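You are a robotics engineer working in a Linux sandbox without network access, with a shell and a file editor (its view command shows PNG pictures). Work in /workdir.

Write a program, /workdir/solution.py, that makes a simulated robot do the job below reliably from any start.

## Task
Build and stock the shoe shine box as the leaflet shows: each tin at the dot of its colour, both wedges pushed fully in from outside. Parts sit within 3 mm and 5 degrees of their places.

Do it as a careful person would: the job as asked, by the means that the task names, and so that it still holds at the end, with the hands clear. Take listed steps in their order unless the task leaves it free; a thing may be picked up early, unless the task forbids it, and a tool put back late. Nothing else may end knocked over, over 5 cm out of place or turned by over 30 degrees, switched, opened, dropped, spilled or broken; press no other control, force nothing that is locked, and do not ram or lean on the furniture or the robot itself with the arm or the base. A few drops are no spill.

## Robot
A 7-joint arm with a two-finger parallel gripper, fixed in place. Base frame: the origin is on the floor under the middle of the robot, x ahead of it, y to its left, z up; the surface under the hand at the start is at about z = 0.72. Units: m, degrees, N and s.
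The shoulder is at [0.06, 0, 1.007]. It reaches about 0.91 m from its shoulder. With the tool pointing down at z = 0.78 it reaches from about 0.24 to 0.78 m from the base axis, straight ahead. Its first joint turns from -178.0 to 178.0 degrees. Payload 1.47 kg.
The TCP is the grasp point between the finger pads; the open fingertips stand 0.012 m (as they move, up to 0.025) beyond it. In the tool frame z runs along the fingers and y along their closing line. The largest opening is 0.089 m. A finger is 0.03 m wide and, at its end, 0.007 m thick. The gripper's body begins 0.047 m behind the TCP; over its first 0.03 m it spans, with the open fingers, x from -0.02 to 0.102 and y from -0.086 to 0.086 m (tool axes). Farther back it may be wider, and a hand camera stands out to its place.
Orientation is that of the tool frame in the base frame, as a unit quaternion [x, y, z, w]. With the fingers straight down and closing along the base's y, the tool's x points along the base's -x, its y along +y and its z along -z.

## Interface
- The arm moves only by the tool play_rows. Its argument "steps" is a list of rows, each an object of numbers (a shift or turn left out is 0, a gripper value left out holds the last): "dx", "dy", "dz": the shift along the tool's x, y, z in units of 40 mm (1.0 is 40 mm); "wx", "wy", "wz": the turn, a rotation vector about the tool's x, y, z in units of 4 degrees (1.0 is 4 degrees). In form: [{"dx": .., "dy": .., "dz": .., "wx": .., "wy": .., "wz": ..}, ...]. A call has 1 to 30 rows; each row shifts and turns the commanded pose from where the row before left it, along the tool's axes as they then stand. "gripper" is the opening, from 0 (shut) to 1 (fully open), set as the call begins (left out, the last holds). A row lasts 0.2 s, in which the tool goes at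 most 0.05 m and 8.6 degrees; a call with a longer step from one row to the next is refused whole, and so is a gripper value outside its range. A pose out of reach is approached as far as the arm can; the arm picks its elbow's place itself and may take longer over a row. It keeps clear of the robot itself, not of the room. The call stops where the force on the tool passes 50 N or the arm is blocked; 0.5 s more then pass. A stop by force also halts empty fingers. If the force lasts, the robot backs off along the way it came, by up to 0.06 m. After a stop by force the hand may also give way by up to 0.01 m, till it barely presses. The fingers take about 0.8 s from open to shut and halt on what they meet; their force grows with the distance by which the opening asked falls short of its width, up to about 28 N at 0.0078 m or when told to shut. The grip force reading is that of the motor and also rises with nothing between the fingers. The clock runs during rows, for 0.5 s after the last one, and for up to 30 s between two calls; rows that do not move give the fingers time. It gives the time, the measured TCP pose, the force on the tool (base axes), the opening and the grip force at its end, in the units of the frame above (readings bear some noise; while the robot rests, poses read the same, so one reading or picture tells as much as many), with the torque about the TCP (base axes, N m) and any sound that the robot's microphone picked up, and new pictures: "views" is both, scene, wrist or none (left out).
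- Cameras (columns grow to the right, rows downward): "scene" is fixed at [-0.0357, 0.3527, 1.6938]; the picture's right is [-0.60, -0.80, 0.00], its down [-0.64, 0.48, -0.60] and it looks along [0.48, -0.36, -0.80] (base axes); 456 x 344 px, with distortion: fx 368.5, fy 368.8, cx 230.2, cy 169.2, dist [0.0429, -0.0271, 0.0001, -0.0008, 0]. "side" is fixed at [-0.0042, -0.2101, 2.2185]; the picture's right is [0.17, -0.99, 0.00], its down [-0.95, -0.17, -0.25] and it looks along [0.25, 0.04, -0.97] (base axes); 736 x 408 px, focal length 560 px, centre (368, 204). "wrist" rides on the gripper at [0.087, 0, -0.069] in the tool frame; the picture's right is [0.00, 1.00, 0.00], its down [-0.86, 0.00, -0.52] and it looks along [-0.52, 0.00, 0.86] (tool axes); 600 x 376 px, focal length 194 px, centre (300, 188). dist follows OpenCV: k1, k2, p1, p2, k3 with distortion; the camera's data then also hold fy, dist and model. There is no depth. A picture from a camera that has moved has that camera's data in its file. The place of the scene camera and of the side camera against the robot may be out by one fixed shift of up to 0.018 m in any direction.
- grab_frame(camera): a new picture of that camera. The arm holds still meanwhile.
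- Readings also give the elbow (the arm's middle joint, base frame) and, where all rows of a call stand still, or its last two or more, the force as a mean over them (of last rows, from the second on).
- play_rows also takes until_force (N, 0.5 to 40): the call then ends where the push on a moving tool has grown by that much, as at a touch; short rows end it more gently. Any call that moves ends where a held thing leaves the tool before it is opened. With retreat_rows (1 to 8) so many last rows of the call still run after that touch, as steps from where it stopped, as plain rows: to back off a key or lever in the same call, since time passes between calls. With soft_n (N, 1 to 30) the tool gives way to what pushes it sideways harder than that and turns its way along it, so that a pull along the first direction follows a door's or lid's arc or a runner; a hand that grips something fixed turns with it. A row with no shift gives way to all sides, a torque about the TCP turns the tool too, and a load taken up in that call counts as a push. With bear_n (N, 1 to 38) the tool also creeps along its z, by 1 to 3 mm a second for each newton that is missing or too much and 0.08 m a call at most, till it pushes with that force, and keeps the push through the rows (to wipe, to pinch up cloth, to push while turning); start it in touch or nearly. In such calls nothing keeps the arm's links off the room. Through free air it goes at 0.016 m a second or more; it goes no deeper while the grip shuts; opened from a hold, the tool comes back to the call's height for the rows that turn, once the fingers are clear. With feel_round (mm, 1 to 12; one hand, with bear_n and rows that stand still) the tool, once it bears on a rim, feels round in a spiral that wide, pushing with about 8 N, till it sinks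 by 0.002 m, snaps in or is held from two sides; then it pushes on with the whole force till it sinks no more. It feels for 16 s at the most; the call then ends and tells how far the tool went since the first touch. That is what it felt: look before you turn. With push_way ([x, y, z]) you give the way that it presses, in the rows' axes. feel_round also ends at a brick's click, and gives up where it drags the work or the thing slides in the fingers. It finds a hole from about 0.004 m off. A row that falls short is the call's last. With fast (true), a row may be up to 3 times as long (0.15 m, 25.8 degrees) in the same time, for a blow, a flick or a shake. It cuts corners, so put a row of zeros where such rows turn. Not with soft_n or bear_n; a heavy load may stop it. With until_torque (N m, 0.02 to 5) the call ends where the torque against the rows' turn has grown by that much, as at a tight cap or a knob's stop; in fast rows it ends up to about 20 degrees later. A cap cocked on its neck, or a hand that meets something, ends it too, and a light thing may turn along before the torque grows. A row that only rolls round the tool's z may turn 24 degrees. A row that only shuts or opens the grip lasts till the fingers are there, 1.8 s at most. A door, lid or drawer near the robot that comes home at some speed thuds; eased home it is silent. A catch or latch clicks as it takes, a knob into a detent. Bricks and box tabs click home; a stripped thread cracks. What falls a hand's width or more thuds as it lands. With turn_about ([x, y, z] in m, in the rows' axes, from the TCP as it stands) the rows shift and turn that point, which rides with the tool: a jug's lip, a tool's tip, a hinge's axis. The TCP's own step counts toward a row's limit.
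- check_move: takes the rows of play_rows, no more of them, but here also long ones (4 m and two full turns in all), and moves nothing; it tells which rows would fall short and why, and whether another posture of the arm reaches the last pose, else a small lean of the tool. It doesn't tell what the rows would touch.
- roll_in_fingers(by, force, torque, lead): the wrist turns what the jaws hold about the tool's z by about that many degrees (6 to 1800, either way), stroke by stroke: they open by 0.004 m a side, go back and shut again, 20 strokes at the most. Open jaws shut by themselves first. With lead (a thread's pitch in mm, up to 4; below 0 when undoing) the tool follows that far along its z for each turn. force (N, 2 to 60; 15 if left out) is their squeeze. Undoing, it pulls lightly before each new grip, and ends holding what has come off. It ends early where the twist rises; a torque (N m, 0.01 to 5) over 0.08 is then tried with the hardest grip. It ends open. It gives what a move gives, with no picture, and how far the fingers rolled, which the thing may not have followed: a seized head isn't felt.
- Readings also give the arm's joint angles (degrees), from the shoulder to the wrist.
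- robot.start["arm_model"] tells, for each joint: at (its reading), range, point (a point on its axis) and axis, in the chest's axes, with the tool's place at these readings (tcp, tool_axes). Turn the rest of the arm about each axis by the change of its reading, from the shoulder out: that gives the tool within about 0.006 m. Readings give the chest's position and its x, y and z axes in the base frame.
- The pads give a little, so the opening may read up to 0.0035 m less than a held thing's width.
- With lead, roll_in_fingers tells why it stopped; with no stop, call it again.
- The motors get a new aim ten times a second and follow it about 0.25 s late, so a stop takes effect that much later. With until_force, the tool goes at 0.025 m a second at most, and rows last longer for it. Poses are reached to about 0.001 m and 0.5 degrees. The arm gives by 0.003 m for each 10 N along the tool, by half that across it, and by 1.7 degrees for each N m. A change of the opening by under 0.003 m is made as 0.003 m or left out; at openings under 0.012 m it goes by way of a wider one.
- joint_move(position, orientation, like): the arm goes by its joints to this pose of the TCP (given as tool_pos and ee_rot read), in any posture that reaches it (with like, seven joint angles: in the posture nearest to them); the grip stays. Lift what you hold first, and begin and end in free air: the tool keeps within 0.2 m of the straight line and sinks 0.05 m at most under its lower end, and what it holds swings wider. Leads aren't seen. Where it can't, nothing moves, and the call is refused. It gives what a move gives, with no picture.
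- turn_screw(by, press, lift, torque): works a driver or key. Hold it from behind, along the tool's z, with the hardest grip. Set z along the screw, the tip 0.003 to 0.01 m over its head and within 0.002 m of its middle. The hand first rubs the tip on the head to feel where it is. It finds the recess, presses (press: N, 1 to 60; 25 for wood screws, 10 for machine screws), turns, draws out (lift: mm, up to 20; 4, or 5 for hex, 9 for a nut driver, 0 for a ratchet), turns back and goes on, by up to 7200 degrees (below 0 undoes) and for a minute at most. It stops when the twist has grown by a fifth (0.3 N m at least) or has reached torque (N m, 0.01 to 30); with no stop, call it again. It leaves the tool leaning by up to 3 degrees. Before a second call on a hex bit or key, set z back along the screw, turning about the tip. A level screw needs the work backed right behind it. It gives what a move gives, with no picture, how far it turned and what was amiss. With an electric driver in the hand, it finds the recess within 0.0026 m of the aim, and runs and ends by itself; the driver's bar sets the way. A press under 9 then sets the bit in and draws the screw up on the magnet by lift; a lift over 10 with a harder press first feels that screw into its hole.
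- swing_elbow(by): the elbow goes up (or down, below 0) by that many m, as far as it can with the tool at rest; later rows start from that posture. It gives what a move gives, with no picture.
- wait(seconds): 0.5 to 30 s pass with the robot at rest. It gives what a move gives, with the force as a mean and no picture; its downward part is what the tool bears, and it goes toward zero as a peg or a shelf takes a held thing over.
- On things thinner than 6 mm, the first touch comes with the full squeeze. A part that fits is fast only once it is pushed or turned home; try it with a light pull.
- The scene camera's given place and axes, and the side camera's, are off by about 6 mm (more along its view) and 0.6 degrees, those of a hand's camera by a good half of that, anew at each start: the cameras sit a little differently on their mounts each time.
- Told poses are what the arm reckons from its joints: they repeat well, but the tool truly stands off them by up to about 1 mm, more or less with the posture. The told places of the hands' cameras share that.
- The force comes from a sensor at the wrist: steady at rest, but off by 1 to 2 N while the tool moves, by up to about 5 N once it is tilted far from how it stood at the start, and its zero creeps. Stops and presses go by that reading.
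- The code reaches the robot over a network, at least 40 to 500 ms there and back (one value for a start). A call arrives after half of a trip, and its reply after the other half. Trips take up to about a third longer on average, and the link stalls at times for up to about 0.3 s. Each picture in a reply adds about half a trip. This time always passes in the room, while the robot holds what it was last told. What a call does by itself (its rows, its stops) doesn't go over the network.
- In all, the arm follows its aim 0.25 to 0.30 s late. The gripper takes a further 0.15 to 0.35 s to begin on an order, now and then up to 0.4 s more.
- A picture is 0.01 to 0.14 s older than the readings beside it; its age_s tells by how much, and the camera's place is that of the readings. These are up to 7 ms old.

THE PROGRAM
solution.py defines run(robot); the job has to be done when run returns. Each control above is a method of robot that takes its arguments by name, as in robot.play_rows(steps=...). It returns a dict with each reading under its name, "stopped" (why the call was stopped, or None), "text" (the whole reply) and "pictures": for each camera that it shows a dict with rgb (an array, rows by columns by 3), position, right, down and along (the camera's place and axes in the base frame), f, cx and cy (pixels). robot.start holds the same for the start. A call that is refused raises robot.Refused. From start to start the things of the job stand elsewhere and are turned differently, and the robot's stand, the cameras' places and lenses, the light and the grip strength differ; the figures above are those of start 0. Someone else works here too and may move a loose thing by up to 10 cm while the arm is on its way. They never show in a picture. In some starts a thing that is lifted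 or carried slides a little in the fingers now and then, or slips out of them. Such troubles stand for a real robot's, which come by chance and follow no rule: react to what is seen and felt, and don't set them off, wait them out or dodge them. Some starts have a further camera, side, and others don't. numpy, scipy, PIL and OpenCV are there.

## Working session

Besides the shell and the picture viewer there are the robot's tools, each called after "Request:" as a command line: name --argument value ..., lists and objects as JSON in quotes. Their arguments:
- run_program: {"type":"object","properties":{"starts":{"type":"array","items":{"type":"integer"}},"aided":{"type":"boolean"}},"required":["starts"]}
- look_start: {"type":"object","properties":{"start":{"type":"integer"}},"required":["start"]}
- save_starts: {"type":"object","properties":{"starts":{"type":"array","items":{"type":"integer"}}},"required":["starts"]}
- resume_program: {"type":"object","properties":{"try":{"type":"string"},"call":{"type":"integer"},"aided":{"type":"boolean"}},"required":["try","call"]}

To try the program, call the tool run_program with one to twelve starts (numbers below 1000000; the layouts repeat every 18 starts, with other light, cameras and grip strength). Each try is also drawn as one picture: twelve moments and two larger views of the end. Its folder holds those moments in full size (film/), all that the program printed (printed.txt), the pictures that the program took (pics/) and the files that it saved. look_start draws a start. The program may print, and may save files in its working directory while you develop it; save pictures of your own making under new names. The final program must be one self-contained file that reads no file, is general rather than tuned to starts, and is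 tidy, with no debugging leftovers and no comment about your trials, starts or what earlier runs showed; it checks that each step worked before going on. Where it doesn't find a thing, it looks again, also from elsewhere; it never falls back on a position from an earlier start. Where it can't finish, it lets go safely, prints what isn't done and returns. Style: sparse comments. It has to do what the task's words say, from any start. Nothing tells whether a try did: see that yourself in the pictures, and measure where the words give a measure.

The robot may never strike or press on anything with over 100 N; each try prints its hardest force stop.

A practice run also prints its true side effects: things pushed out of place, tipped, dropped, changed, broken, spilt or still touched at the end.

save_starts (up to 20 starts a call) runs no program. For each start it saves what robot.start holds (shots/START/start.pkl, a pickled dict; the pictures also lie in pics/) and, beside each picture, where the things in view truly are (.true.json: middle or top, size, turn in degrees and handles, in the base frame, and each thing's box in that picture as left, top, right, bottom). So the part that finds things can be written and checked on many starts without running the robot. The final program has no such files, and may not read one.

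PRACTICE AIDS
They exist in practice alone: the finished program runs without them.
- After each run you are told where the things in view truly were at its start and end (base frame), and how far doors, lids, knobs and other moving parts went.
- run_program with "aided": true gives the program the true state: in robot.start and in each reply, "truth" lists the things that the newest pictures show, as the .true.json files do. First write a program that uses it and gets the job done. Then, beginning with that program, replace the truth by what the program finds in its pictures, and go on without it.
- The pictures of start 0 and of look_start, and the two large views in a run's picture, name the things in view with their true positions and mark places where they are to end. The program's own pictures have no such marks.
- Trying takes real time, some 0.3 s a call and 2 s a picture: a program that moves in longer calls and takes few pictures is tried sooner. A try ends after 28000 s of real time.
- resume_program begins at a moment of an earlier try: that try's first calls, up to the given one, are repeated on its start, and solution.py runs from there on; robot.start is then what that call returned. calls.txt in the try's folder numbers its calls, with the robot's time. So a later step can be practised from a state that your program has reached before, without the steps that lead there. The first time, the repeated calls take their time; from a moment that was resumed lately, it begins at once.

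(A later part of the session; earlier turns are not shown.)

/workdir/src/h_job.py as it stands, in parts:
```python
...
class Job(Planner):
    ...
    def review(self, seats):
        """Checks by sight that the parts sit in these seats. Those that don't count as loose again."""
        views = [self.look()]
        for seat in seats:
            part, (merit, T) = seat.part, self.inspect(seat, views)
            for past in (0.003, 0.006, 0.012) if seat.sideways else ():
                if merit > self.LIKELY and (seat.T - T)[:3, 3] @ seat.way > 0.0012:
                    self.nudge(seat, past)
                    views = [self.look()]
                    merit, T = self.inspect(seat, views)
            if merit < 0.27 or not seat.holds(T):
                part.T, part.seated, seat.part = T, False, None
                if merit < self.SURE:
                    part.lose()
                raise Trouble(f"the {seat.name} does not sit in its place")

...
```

```bash
cd /workdir && sed -i 's/if merit < 0.27 or not seat.holds(T)/if merit < 0.2 or not seat.holds(T)/' src/h_job.py; awk '/^state 559/{f=1} f{print} /^state 10[0-9][0-9]/{if(f)exit}' runs/020_start110/log.txt | grep -v -E "anchor|^state|aside|^plan|lead|TRUE" | cut -c1-130 | awk '/peck/{c++; if(c>3 && c%9) next} !/peck/{c=0} {print}' | head -96
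```

```text
STEPFAILED no grip gets the bottle to its place
take end panel grip (-0.0 0.0 153.9 0.0 180.0 0.0) tilt 0 t 1217.0
  confirm 0.87 (-0.7 -0.3 -0.0 -0.1 -0.1 -0.1)
  confirm 0.85 (0.4 0.3 -0.0 0.1 -0.1 -0.3)
  gauge [0.66 0.55 0.55 0.66 0.57] (0.3 0.3 0.1 0.0 0.7 0.0) 
  gauge [0.59 0.42 0.45 0.46 0.34] (-0.1 0.1 0.3 -0.0 1.0 0.0) 
  peck [ 0.39 -0.24 11.38]  push [2.39 2.76 9.58]
  recentre (3.2 -0.1 0.0 -0.0 0.6 -0.1)
  peck [0.69 0.76 9.48]  push [2.59 2.76 8.18]
  recentre (3.0 -1.1 0.4 -0.1 0.1 0.0)
  peck [-0.01  0.56  8.58]  push [0.69 0.66 8.38]
  peck [ 0.09 -1.74  8.48]  push [-0.11 -1.24  8.48]
  peck [0.59 0.26 8.48]  push [0.29 0.46 8.48]
  recentre (-1.4 0.2 -0.0 -0.0 0.3 0.0)
  peck [-1.31 -1.44  8.88]  push [-1.51 -1.14  8.78]
  recentre (-0.6 1.0 -0.2 0.2 -0.2 -0.0)
  gauge [0.44 0.51 0.46 0.48 0.46] (-0.8 0.1 0.3 -0.0 2.8 0.0) 
  peck [-0.36  0.66 11.48]  push [-0.46  0.96 11.28]
  peck [ 0.34  0.86 11.28]  push [-0.16  0.96 10.88]
  recentre (0.2 -1.1 -0.2 0.0 -0.1 -0.1)
  peck [-0.46 -0.14 11.18]  push [-0.66  0.16 10.98]
  peck [-0.66 -1.74 10.88]  push [ 0.04 -0.94  8.08]
  recentre (-0.7 0.6 0.5 -0.1 -0.1 -0.0)
  peck [1.34 1.36 7.98]  push [1.04 1.96 8.18]
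  peck [-1.46 -0.64  8.18]  push [-1.46 -0.24  8.08]
  peck [1.04 0.06 7.98]  push [ 1.04 -0.04  7.88]
TROUBLE the end panel does not go in 1343.2 632 None [ 0.   0.1 -0.9]
  gauge [0.25 0.3  0.23 0.25 0.27] (-0.1 -0.0 -0.0 -0.0 0.1 0.0) 
  put down (0.3 0.1 8.8 0.1 -0.0 0.0)
  lies 0.7 (-14.9 -0.4 0.6 -0.2 6.8 0.0)
take end panel grip (2.8 0.0 153.5 -0.0 -165.0 -0.0) tilt 8 t 1357.7
  confirm 0.66 (-0.0 0.0 0.2 0.0 0.8 0.0)
  confirm 0.58 (0.6 0.2 0.0 -0.1 -0.9 -0.0)
  gauge [0.58 0.4  0.48 0.37 0.35] (-0.5 0.0 -0.3 0.1 0.2 -0.0) 
  gauge [0.66 0.53 0.5  0.46 0.4 ] (-0.4 0.0 -0.4 0.0 0.2 -0.0) 
  peck [0.05 0.01 2.67]  push [2.45 2.81 0.67]
  review end panel 1 0.47 (-0.0 0.1 0.1 0.0 0.1 -0.5) 0.6 (1.9 0.1 4.2 0.0 0.6 -0.6)
  review end panel 3 0.28 (0.9 0.1 0.6 0.1 -0.1 -0.6) 0.43 (0.6 0.3 9.3 0.1 1.6 -0.6)
TROUBLE the end panel does not sit in its place 1395.5 669 None [-0.3  0.2  0. ]
sought end panel 0.76 (-4.0 138.3 -5.1 10.2 -0.1 179.1)
take end panel grip (-0.0 0.0 153.9 0.0 180.0 0.0) tilt 7 t 1407.1
  confirm 0.91 (-0.2 -0.2 -0.0 0.0 0.5 -0.1)
  confirm 0.84 (-0.5 0.2 0.0 0.0 -0.0 0.1)
  gauge [0.7  0.6  0.44 0.73 0.59] (0.2 0.3 -0.2 0.0 0.3 0.1) 
  gauge [0.73 0.65 0.65 0.75 0.67] (0.2 0.0 -0.1 -0.0 0.3 0.0) 
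  peck [ 0.6   0.33 11.86]  push [ 2.8   2.43 10.26]
  recentre (3.6 0.3 -0.2 0.1 0.1 0.2)
  peck [ 0.9   1.13 10.56]  push [3.2  3.33 9.06]
  recentre (3.9 -0.4 0.2 0.2 0.6 0.3)
  peck [0.1  0.63 9.06]  push [-0.4   1.23  8.46]
  peck [ 0.   -0.47  8.46]  push [ 0.   -0.57  8.46]
  peck [1.5  1.93 8.46]  push [1.3  2.13 8.36]
  gauge [0.63 0.66 0.47 0.65 0.62] (1.2 -0.1 -0.1 -0.0 0.8 0.0) 
  peck [-0.01  0.32  9.5 ]  push [-1.01  0.62  8.7 ]
  peck [0.79 0.42 8.9 ]  push [0.69 0.72 8.6 ]
  peck [-0.61  0.12  8.8 ]  push [-0.81  0.42  8.7 ]
  recentre (-1.0 0.1 0.2 -0.1 -0.2 0.0)
  peck [1.29 0.62 8.6 ]  push [0.89 1.22 8.6 ]
TROUBLE the end panel does not go in 1538.4 737 None [-0.4 -0.2 -0.8]
  gauge [0.25 0.24 0.23 0.27 0.22] (-0.1 -0.1 -0.0 -0.0 0.1 0.0) 
  put down (0.9 -0.2 7.2 -0.1 -0.0 0.0)
  lies 0.58 (-8.5 0.9 0.5 0.3 4.5 0.3)
take end panel grip (-0.0 0.0 153.9 180.0 -0.0 0.0) tilt 2 t 1551.8
  confirm 0.65 (0.2 0.6 -0.0 0.3 -0.1 0.1)
  confirm 0.7 (0.5 -0.8 0.0 -0.2 -0.1 -0.1)
  gauge [0.41 0.42 0.43 0.45 0.47] (0.1 -0.1 0.1 0.0 0.7 -0.0) 
  gauge [0.39 0.4  0.45 0.43 0.48] (0.3 0.2 0.2 0.0 0.6 0.0) 
  peck [0.02 0.18 9.14]  push [0.32 0.38 8.94]
  recentre (-1.0 -0.1 0.4 0.0 0.4 0.2)
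  peck [0.92 0.48 9.04]  push [0.92 0.38 8.74]
  peck [0.02 0.68 8.84]  push [-0.48  0.68  8.84]
  peck [ 0.02 -1.12  9.04]  push [-0.18 -0.92  8.94]
  gauge [0.33 0.34 0.49 0.47 0.58] (1.8 0.2 12.4 0.0 0.2 0.0) SLID
  peck [-0.75 -0.54 -3.02]  push [-0.85 -0.44 -3.12]
  review end panel 1 0.54 (2.2 -0.1 -0.1 0.0 -0.5 -0.0) 0.57 (2.6 0.5 11.6 0.3 -0.7 -0.2)
take end panel grip (-0.0 0.0 153.9 0.0 180.0 0.0) tilt 0 t 1618.7
  confirm 0.87 (0.6 0.4 -0.0 0.1 -0.2 -0.2)
  confirm 0.86 (-0.3 -0.4 -0.0 -0.0 0.1 0.1)
LETGO end panel [  44. -187.  181.]
TROUBLE the end panel slipped out of the fingers 1635.9 803 None [-0.5 -0.3  0.2]
sought end panel 0.75 (34.9 -173.4 -22.7 0.1 -0.1 179.7)
take end panel grip (-0.0 0.0 153.9 180.0 -0.0 0.0) tilt 0 t 1645.1
  confirm 0.93 (-0.2 -0.2 -0.0 -0.0 0.3 -0.1)
  confirm 0.93 (-0.0 0.3 -0.1 0.0 0.0 0.1)
  gauge [0.67 0.56 0.57 0.72 0.58] (0.3 0.2 0.1 -0.0 -0.1 0.1) 
  gauge [0.75 0.64 0.64 0.8  0.65] (0.1 0.1 0.1 0.0 -0.0 0.0) 
  peck [-0.09 -0.16 -0.23]  push [ 0.21 -0.46 -0.33]
  review end panel 1 0.87 (-0.7 -0.0 -0.1 0.1 0.2 -0.0) 0.88 (-0.8 -0.1 -0.2 0.0 0.2 -0.1)
  review end panel 1 0.16 (-0.4 0.1 -0.1 0.2 -0.2 0.0) 0.23 (-2.0 -0.1 8.6 -0.2 0.3 -3.7)
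  review end panel 3 0.17 (-0.3 -0.1 0.3 0.4 -0.1 0.3) 0.17 (-1.3 -0.3 9.0 -0.1 0.7 0.0)
TROUBLE the end panel does not sit in its place 1689.9 842 None [-0.2 -0.1  0.5]
sought end panel 0.76 (-29.7 138.3 -2.0 0.0 8.3 0.1)
take end panel grip (-0.0 0.0 153.9 180.0 -0.0 0.0) tilt 8 t 1701.6
  confirm 0.9 (-0.1 0.1 -0.1 -0.0 -0.3 0.0)
  confirm 0.91 (0.1 -0.0 -0.0 0.1 -0.1 -0.2)
  gauge [0.71 0.58 0.5  0.63 0.52] (0.4 0.3 0.1 0.0 0.5 0.0) 
```

```bash
cd /workdir; ls; wc -l src/[a-h]_*.py; cat src/h_job.py
```

```text
pics
runs
shots
solution.py
src
src_ctx5
src_ctx6
src_ctx7
start0
v
  230 src/a_geom.py
  219 src/b_shapes.py
  285 src/c_see.py
  130 src/d_arm.py
  111 src/e_move.py
  277 src/f_scene.py
  230 src/g_grasp.py
  377 src/h_job.py
 1859 total


# ---------------------------------------------------------------- the job

class Seat:
    """Where one of some like parts belongs: at a pose in the anchor's frame, reached along way over the length run.

    push is the force with which it is pressed home.
    """

    def __init__(self, choices, anchor, place, yaw, run, push, way=-Z):
        self.name, self.choices, self.anchor, self.part, self.put_off = choices[0].name, choices, anchor, None, 0
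        self.local, self.run, self.push, self.local_way = pose(MM * np.array(place)) @ turn(Z, yaw), run * MM, push, way

    @property
    def T(self):
        return self.anchor.part.T @ self.local

    @property
    def way(self):
        return self.anchor.part.T[:3, :3] @ self.local_way

    @property
    def sideways(self):
        return not self.local_way[2]

    def holds(self, T):
        distance, degrees = apart(T, self.T, self.part.shape.centre)
        return distance < 0.0026 and degrees < 4.5


def spiral(count, along, across):
    """Offsets that fill an ellipse from its middle outward."""
    return [pose(np.sqrt(k) * (np.cos(2.4 * k) * along + np.sin(2.4 * k) * across)) for k in range(count)]


class Job(Planner):
    HOVER, TRIES = 0.008, 7

    def __init__(self, robot):
        super().__init__(robot)
        self.steps, self.origin = [], None

    def prepare(self):
        tins = {c: Part(f"{c} tin", kind) for c, kind in TIN_KINDS.items()}
        brushes = {c: Part(f"{c} brush", BRUSH_KINDS[c]) for c in ("red", "beige", "black")}
        bar, footrest, dauber = Part("top bar", BAR_KIND), Part("footrest", FOOTREST_KIND), Part("dauber", DAUBER_KIND)
        slats, panels, bottles, wedges = ([Part(name, kind), Part(name, kind)] for name, kind in (
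            ("slat", SLAT_KIND), ("end panel", PANEL_KIND), ("bottle", BOTTLE_KIND), ("wedge", WEDGE_KIND)))
        dots = self.survey([bar, *slats, *panels, footrest, Part("bowl", BOWL_KIND), *brushes.values(), *bottles,
                            *list(tins.values())[::-1], dauber, *wedges])
        base = Seat([self.plate], None, (0, 0, 0), 0, 0, 0)
        base.part = self.plate
        ends = [Seat(panels, base, (0, y, -DEPTH), yaw, DEPTH, 12) for y, yaw in ((SPAN, 0), (-SPAN, 180))]
        top = Seat([bar], base, (0, 0, 119 - DEPTH), 90, 36, 8)
        self.steps = [
            [Seat([tins[c]], base, (x, y, 28 - DEPTH), 0, DEPTH, 10) for c, (x, y) in zip(dots, TIN_SLOTS)],
            [Seat([brushes[c]], base, (x, y, -DEPTH), 90, DEPTH, 5) for c, (x, y) in POCKETS.items()]
            + [Seat(bottles, base, (x, y, -DEPTH), 0, DEPTH, 12) for x, y in BOTTLE_HOLES]
            + [Seat([dauber], base, (*DAUBER_HOLE, -DEPTH), 0, DEPTH, 6)],
            ends,
            [Seat(slats, base, (x, 0, 36 - DEPTH), 90, 34, 8) for x in (72, -72)],
            [top],
            [Seat(wedges, end, (0, -1.3, 131), -90, 31, 6, -Y) for end in ends],
            [Seat([footrest], top, (0, 0, 12), 180, 10, 8)]]
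        self.dots = dots  #D
        for s, i in zip(sum(self.steps, []), RESUME['seats'] if RESUME else []): s.part = i and self.parts[i]  #D

    def confirm(self, part, views):
        """Takes a new look at the part that is to be picked, and refines its pose."""
        views.append(self.look())
        merit, T = self.judge(part, part.T, views[-1:], (3, 3, 0.5, 1, 1, 3))
        log('  confirm', round(merit, 2), show(inv(part.T) @ T))  #D
        if merit < (0.08 if part.misses_at(T) else 0.17) or apart(T, part.T, part.shape.centre)[0] > 0.004:
            part.miss()
            raise Trouble(f"the {part.name} is not where it was")
        part.T = self.judge(part, T, views, (1, 1, 0.3, 0.3, 0.3, 1), (3, 2, 2))[1]

    def take(self, part, grip):
        spin, tool, width, slack = grip
        back, views = spin @ tool @ shift(z=-Site.BACK), []
        log('take', part.name, 'grip', show(tool), 'tilt', round(angle((part.T @ spin @ tool)[:3, 2], -Z)), 't', self.reply['time_s'])  #D
        self.grip(width + PLAY)
        self.travel(self.over(part.T @ back))
        self.confirm(part, views)
        known = self.standing()
        self.recheck(views, part.centre, 0.18, self.GONE)
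        if self.standing() != known:
            raise Trouble(f"something near the {part.name} has moved")
        self.creep(part.T @ back)
        self.confirm(part, views)
        self.creep(part.T @ spin @ tool, 0.0025)
        self.grip(0)
        if not width - slack < self.opening < width + 0.004:
            log('  gripped', self.opening, self.force)  #D
            self.grip(width + PLAY)
            self.slide(part.T @ back)
            part.miss()
            raise Trouble(f"the fingers missed the {part.name}")
        off = inv(self.tool) @ part.T @ spin @ tool
        self.held, self.width, self.origin = part, width, (part.T, spin)
        self.hold = twist(np.r_[off[:3, 3] * (1, 0, 1), rotvec(off) * (0, 1, 0)]) @ inv(tool)
        if not self.slide(shift(z=0.015) @ self.aim, 0.005, until_force=15):
            self.release(PLAY)
            part.miss()
            raise Trouble(f"the {part.name} is caught")
        part.misses.clear()
        self.rise()

    def gauge(self, view, doubt=1):
        """Looks whether the held part has slid out along the fingers or turned in them, and how it sits now."""
        part, tool = self.held, view.hand.T
        loose = (0.5 * doubt, 0.3, 0.7, 0.15, 0.5 * doubt ** 2, 0.15)
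        fits = [self.judge(part, tool @ shift(z=slid) @ self.hold, [view], loose, (3 * doubt, 3, 2), tool[:3, :3])
                for slid in (0, 0.003, 0.006, 0.009, 0.012)]
        merit, T = max(fits, key=lambda c: c[0])
        log('  gauge', np.array([f[0] for f in fits]), show(inv(tool) @ (T if merit > fits[0][0] + 0.1 else fits[0][1]) @ inv(self.hold)), 'SLID' * int(merit > fits[0][0] + 0.1))  #D
        dump(self, 'gauge', part, tool @ self.hold, view)  #D
        self.hold = inv(tool) @ (T if merit > fits[0][0] + 0.1 else fits[0][1])

    def locate(self, anchor, views, doubt=1):
        """Refines the pose of a part that others go onto. A panel may lean."""
        lean = 0.5 if anchor.kind is PANEL_KIND else 0.05
        loose = doubt * np.array((0.7, 0.7, 0.3, lean, 0.05, 0.15))
        merit, T = self.judge(anchor, anchor.T, views, loose, (4 * doubt, 4, 2.5, 2))
        log('  anchor', round(merit, 2), show(inv(anchor.T) @ T))  #D
        if merit > self.LIKELY:
            anchor.T = T

    def sight(self, seat, doubt=1):
        view = self.look()
        self.gauge(view, doubt)
        self.locate(seat.anchor.part, [view], doubt)

    def back_off(self):
        self.slide(self.aim @ shift(z=-Site.BACK), 0.01)
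        self.rise()

    def release(self, play):
        part = self.held
        part.T, self.held = self.tool @ self.hold, None
        self.grip(self.width + play)
        self.back_off()

    def put_down(self, T, spin):
        part = self.held
        self.travel(self.over(T @ spin @ inv(self.hold)))
        self.gauge(self.look())
        tool = T @ spin @ inv(self.hold)
        self.slide(shift(z=0.015) @ tool, until_force=6)
        self.slide(shift(z=-0.008) @ tool, 0.002, until_force=3)
        log('  put down', show(inv(T @ spin) @ self.tool @ self.hold))  #D
        self.release(PLAY)
        merit, part.T = self.judge(part, T, [self.look()], (5, 5, 1, 4, 4, 6), (10, 6, 4, 2.5, 2))
        log('  lies', round(merit, 2), show(inv(T) @ part.T))  #D
        if merit < self.SURE:
            part.lose()

    def short_of(self, tool, way):
        return (tool - self.tool)[:3, 3] @ way

    def press(self, seat, home):
        """Lowers the held part into its seat. While it lands on the rim, it is tried again a little aside.

        A part that has slid unseen reaches the bottom up to 7 mm early.
        """
        across = unit((seat.T[:3, 1] if abs(home[2, 1]) > 0.7 else home[:3, 1]) * (1, 1, 0))
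        jams = 0
        for aside in spiral(20, 0.85 * MM * np.cross(across, Z), 0.45 * MM * across):
            above, below = (shift(z=z) @ aside @ home for z in (seat.run + self.HOVER, -0.008))
            self.slide(above)
            self.slide(below, 0.0015, until_force=4)
            log('  peck', 1e3 * (self.tool - home)[:3, 3], '' if self.stopped else 'free', end='')  #D
            if self.stopped and self.short_of(home, -Z) < 0.88 * seat.run:
                self.slide(below, 0.001, until_force=seat.push)
                log(' push', 1e3 * (self.tool - home)[:3, 3], end='')  #D
            log('')  #D
            if self.short_of(home, -Z) < 0.007:
                return True
            jams += self.short_of(home, -Z) < 0.65 * seat.run
            self.slide(shift(z=above[2, 3] - self.aim[2, 3]) @ self.aim, 0.006)
            self.recentre()
            if jams == 5:
                break
        return False

    def shove(self, seat, home, past):
        """Pushes a wedge up to its head. That makes the panel sway, so the hand then eases back with it."""
        self.slide(pose(past * seat.way) @ home, 0.0015, until_force=seat.push)
        log('  shove', 1e3 * (self.tool - home)[:3, 3] @ seat.T[:3, :3], self.stopped is not None, self.force @ seat.T[:3, :3])  #D
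        return self.short_of(home, seat.way) < 0.002 and self.slide(home, 0.0006)

    def drive(self, seat, home):
        """Feels for the top bar with the held wedge, and slides it along that into the panel."""
        outside = pose(-seat.run * seat.way)
        if not self.slide(shift(z=-0.008) @ outside @ home, 0.001, until_force=3):
            log('  touch', 1e3 * (self.tool - home)[2, 3])  #D
            home = shift(z=self.tool[2, 3] - home[2, 3] + 0.0005) @ home
        for aside in (0, 1.5, -1.5):
            beside = pose(aside * MM * np.cross(seat.way, Z)) @ home
            self.slide(outside @ beside, 0.004)
            if self.shove(seat, beside, 0.002):
                return True
            self.slide(outside @ beside, 0.002)
            self.recentre()
        self.slide(shift(z=self.HOVER) @ self.aim)
        return False

    def insert(self, seat, spin):
        def home():
            return seat.T @ spin @ inv(self.hold)

        def hover():
            return pose(self.HOVER * Z - seat.run * seat.way) @ home()

        part = self.held
        self.travel(self.over(hover()))
        self.sight(seat)
        self.slide(shift(z=self.aim[2, 3] - hover()[2, 3]) @ hover())
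        self.creep(hover(), 0.007)
        for doubt in (1, 3):
            self.sight(seat, doubt)
            if (self.drive if seat.sideways else self.press)(seat, home()):
                self.release(LET_GO)
                part.T, part.seated, seat.part = seat.T, True, part
                return self.review([seat])
        raise Trouble(f"the {seat.name} does not go in")

    def nudge(self, seat, past):
        """Pushes a wedge that stands out with the shut fingertips."""
        homes = [seat.T @ shift(WEDGE.bounds[0, 0] - 0.0155, 0, 0.005 + finger_reach(0)) @ turn(Z, yaw) @ DOWN for yaw in (0, 180)]
        home = homes[np.argmin(np.nan_to_num(np.abs(postures(homes)[:, 6]), nan=np.inf))]
        outside = pose(-seat.run * seat.way) @ home
        self.grip(0)
        self.travel(self.over(outside))
        self.creep(outside)
        self.shove(seat, home, past)
        self.slide(pose(-0.01 * seat.way) @ self.aim, 0.002)
        self.rise()

    def find_at(self, seat, views):
        """The pose that the views show for the part in a seat, and how well."""
        part = seat.part
        if seat.sideways:
            self.locate(seat.anchor.part, views)
        kept = self.judge(part, seat.T, views, (0.7, 0.7, 0.7, 0.5, 0.5, 0.5), (3, 2.5, 2))
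        best = max((self.judge(part, pose(-out * seat.way) @ seat.T, views, (2, 2, 2, 3, 3, 3), (5, 3, 2))
                    for out in np.arange(0, seat.run, 0.004)), key=lambda c: c[0])
        log('  review', part.name, len(views), round(kept[0], 2), show(inv(seat.T) @ kept[1]), round(best[0], 2), show(inv(seat.T) @ best[1]))  #D
        dump(self, 'seated', part, seat.T, views[-1])  #D
        return best if best[0] > kept[0] + 0.12 else kept

    def inspect(self, seat, views):
        merit, T = self.find_at(seat, views)
        if merit < self.SURE or not seat.holds(T):
            views += self.look_at(apply(seat.T, seat.part.shape.centre), 0.2, heading(self.frame[:3, 0]) + np.array([-60, 60]))
            merit, T = self.find_at(seat, views)
        return merit, T

    def review(self, seats):
        """Checks by sight that the parts sit in these seats. Those that don't count as loose again."""
        views = [self.look()]
        for seat in seats:
            part, (merit, T) = seat.part, self.inspect(seat, views)
            for past in (0.003, 0.006, 0.012) if seat.sideways else ():
                if merit > self.LIKELY and (seat.T - T)[:3, 3] @ seat.way > 0.0012:
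                    self.nudge(seat, past)
                    views = [self.look()]
                    merit, T = self.inspect(seat, views)
            if merit < 0.2 or not seat.holds(T):
                part.T, part.seated, seat.part = T, False, None
                if merit < self.SURE:
                    part.lose()
                raise Trouble(f"the {seat.name} does not sit in its place")

    def relocate(self, part, move):
        self.take(part, move.grip)
        self.put_down(move.stop, move.spin)
        self.regain()

    def fill(self, seat):
        loose = [part for part in seat.choices if not part.seated]
        part = min(loose, key=lambda p: np.inf if p.T is None else np.linalg.norm(p.centre - seat.T[:3, 3]) + (not p.upright))
        for attempt in range(6):
            if part.T is None:
                self.look_for(part)
            if part.T is None:
                raise Trouble(f"the {part.name} was not found")
            move = self.plan(part, Site(self, part, seat.T, seat.way, seat.run + 0.004, LET_GO))
            if not move and seat.put_off and not attempt:
                move = self.plan_rescue(part)
                log('rescue', part.name, bool(move))  #D
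            if not move:
                break
            if move.stop is None:
                self.take(part, move.grip)
                return self.insert(seat, move.spin)
            self.relocate(part, move)
        seat.put_off += 1
        raise Trouble(f"no grip gets the {part.name} to its place")

    def make_way(self, step):
        """Moves aside the parts of later steps that this one would shut in."""
        ghosts = [Body(seat.name, seat.choices[0].shape, seat.T) for seat in step]
        later = self.steps[self.steps.index(step) + 1:]
        for part in self.standing():
            near = part.T is not None and any(part.gap(ghost, 0.1) < 0.1 for ghost in ghosts)
            if near and not part.seated and any(part in seat.choices for seats in later for seat in seats):
                move = self.plan_aside(part, ghosts)
                if move:
                    self.relocate(part, move)

    def withdraw(self):
        """Lifts the hand clear, and puts what it holds back."""
        try:
            self.slide(shift(z=0.01) @ self.aim, 0.005)
            self.rise()
            if self.held:
                self.put_down(*self.origin)
        except Trouble:
            if self.held:
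                self.slide(shift(z=-0.25) @ self.aim, 0.004, until_force=3)
                part = self.held
                self.release(PLAY)
                part.lose()

    def advance(self, step):
        """Fills the step's open seats; one that could not be filled waits for the others."""
        self.regain()
        if not any(seat.part for seat in step):
            self.make_way(step)
        for seat in sorted(step, key=lambda seat: seat.put_off):
            if seat.part is None:
                keep(self)  #D
                self.fill(seat)
                self.regain()
        keep(self)  #D
        if step[0].sideways and not self.steps[-1][0].part:
            self.nudge(step[0], 0.0008)  # pushing in the second wedge eases the first
        if len(step) > 1:
            self.look_at(np.mean([seat.part.centre for seat in step], axis=0), 0.25, [heading(self.frame[:3, 0])])
            self.review(step)

    def complete(self, step):
        """Works at the step till it is done, or till too much has gone wrong with no further seat filled."""
        troubles = Counter()
        while True:
            try:
                return self.advance(step)
            except Trouble as trouble:
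                log("TROUBLE", trouble, self.reply["time_s"], self.robot.n, self.stopped, self.force)  #D
                self.withdraw()
                keep(self)  #D
                open_seats = sum(seat.part is None for seat in step)
                troubles[open_seats] += 1
                if troubles[open_seats] > self.TRIES + open_seats:
                    raise
                print(f"Trying again: {trouble}.")

    def build(self):
        for step in self.steps:
            if all(seat.part for seat in step): continue  #D
            self.complete(step)
        self.complete(self.steps[-2])  # the footrest may have shaken the wedges


def run(robot):
    robot = Counted(robot)  #D
    job = Job(robot)
    try:
        job.prepare()
        job.build()
        print("The box is built and stocked.")
    except (Trouble, robot.Refused) as trouble:
        missing = [seat.name for step in job.steps for seat in step if seat.part is None]
        print(f"Stopped: {trouble}. Not fitted: {', '.join(missing) or 'nothing' if job.steps else 'everything'}.")
    log('time', job.reply['time_s'], 'cpu', round(time.process_time()))  #D
```

```bash
cd /workdir; cat src/build.py
```

```text
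import sys,glob
final='final' in sys.argv
s=''.join(open(f).read() for f in sorted(glob.glob('/workdir/src/[a-h]_*.py')))
args=[a for a in sys.argv[1:] if a!='final']
if args and args[0]=='resume':
    st=[l for l in open(f'/workdir/runs/{args[1]}/states.txt') if l.startswith("{'n': %s,"%args[2])][0].strip()
    s=s.replace('RESUME = None','RESUME = '+st);args=args[3:]
for f in args: s+='\n\n'+open('/workdir/src/'+f).read()
if final: s=''.join(l for l in s.splitlines(True) if not l.rstrip().endswith('#D'))
compile(s,'solution.py','exec');open('/workdir/solution.py','w').write(s);print(len(s.splitlines()),'lines')
```

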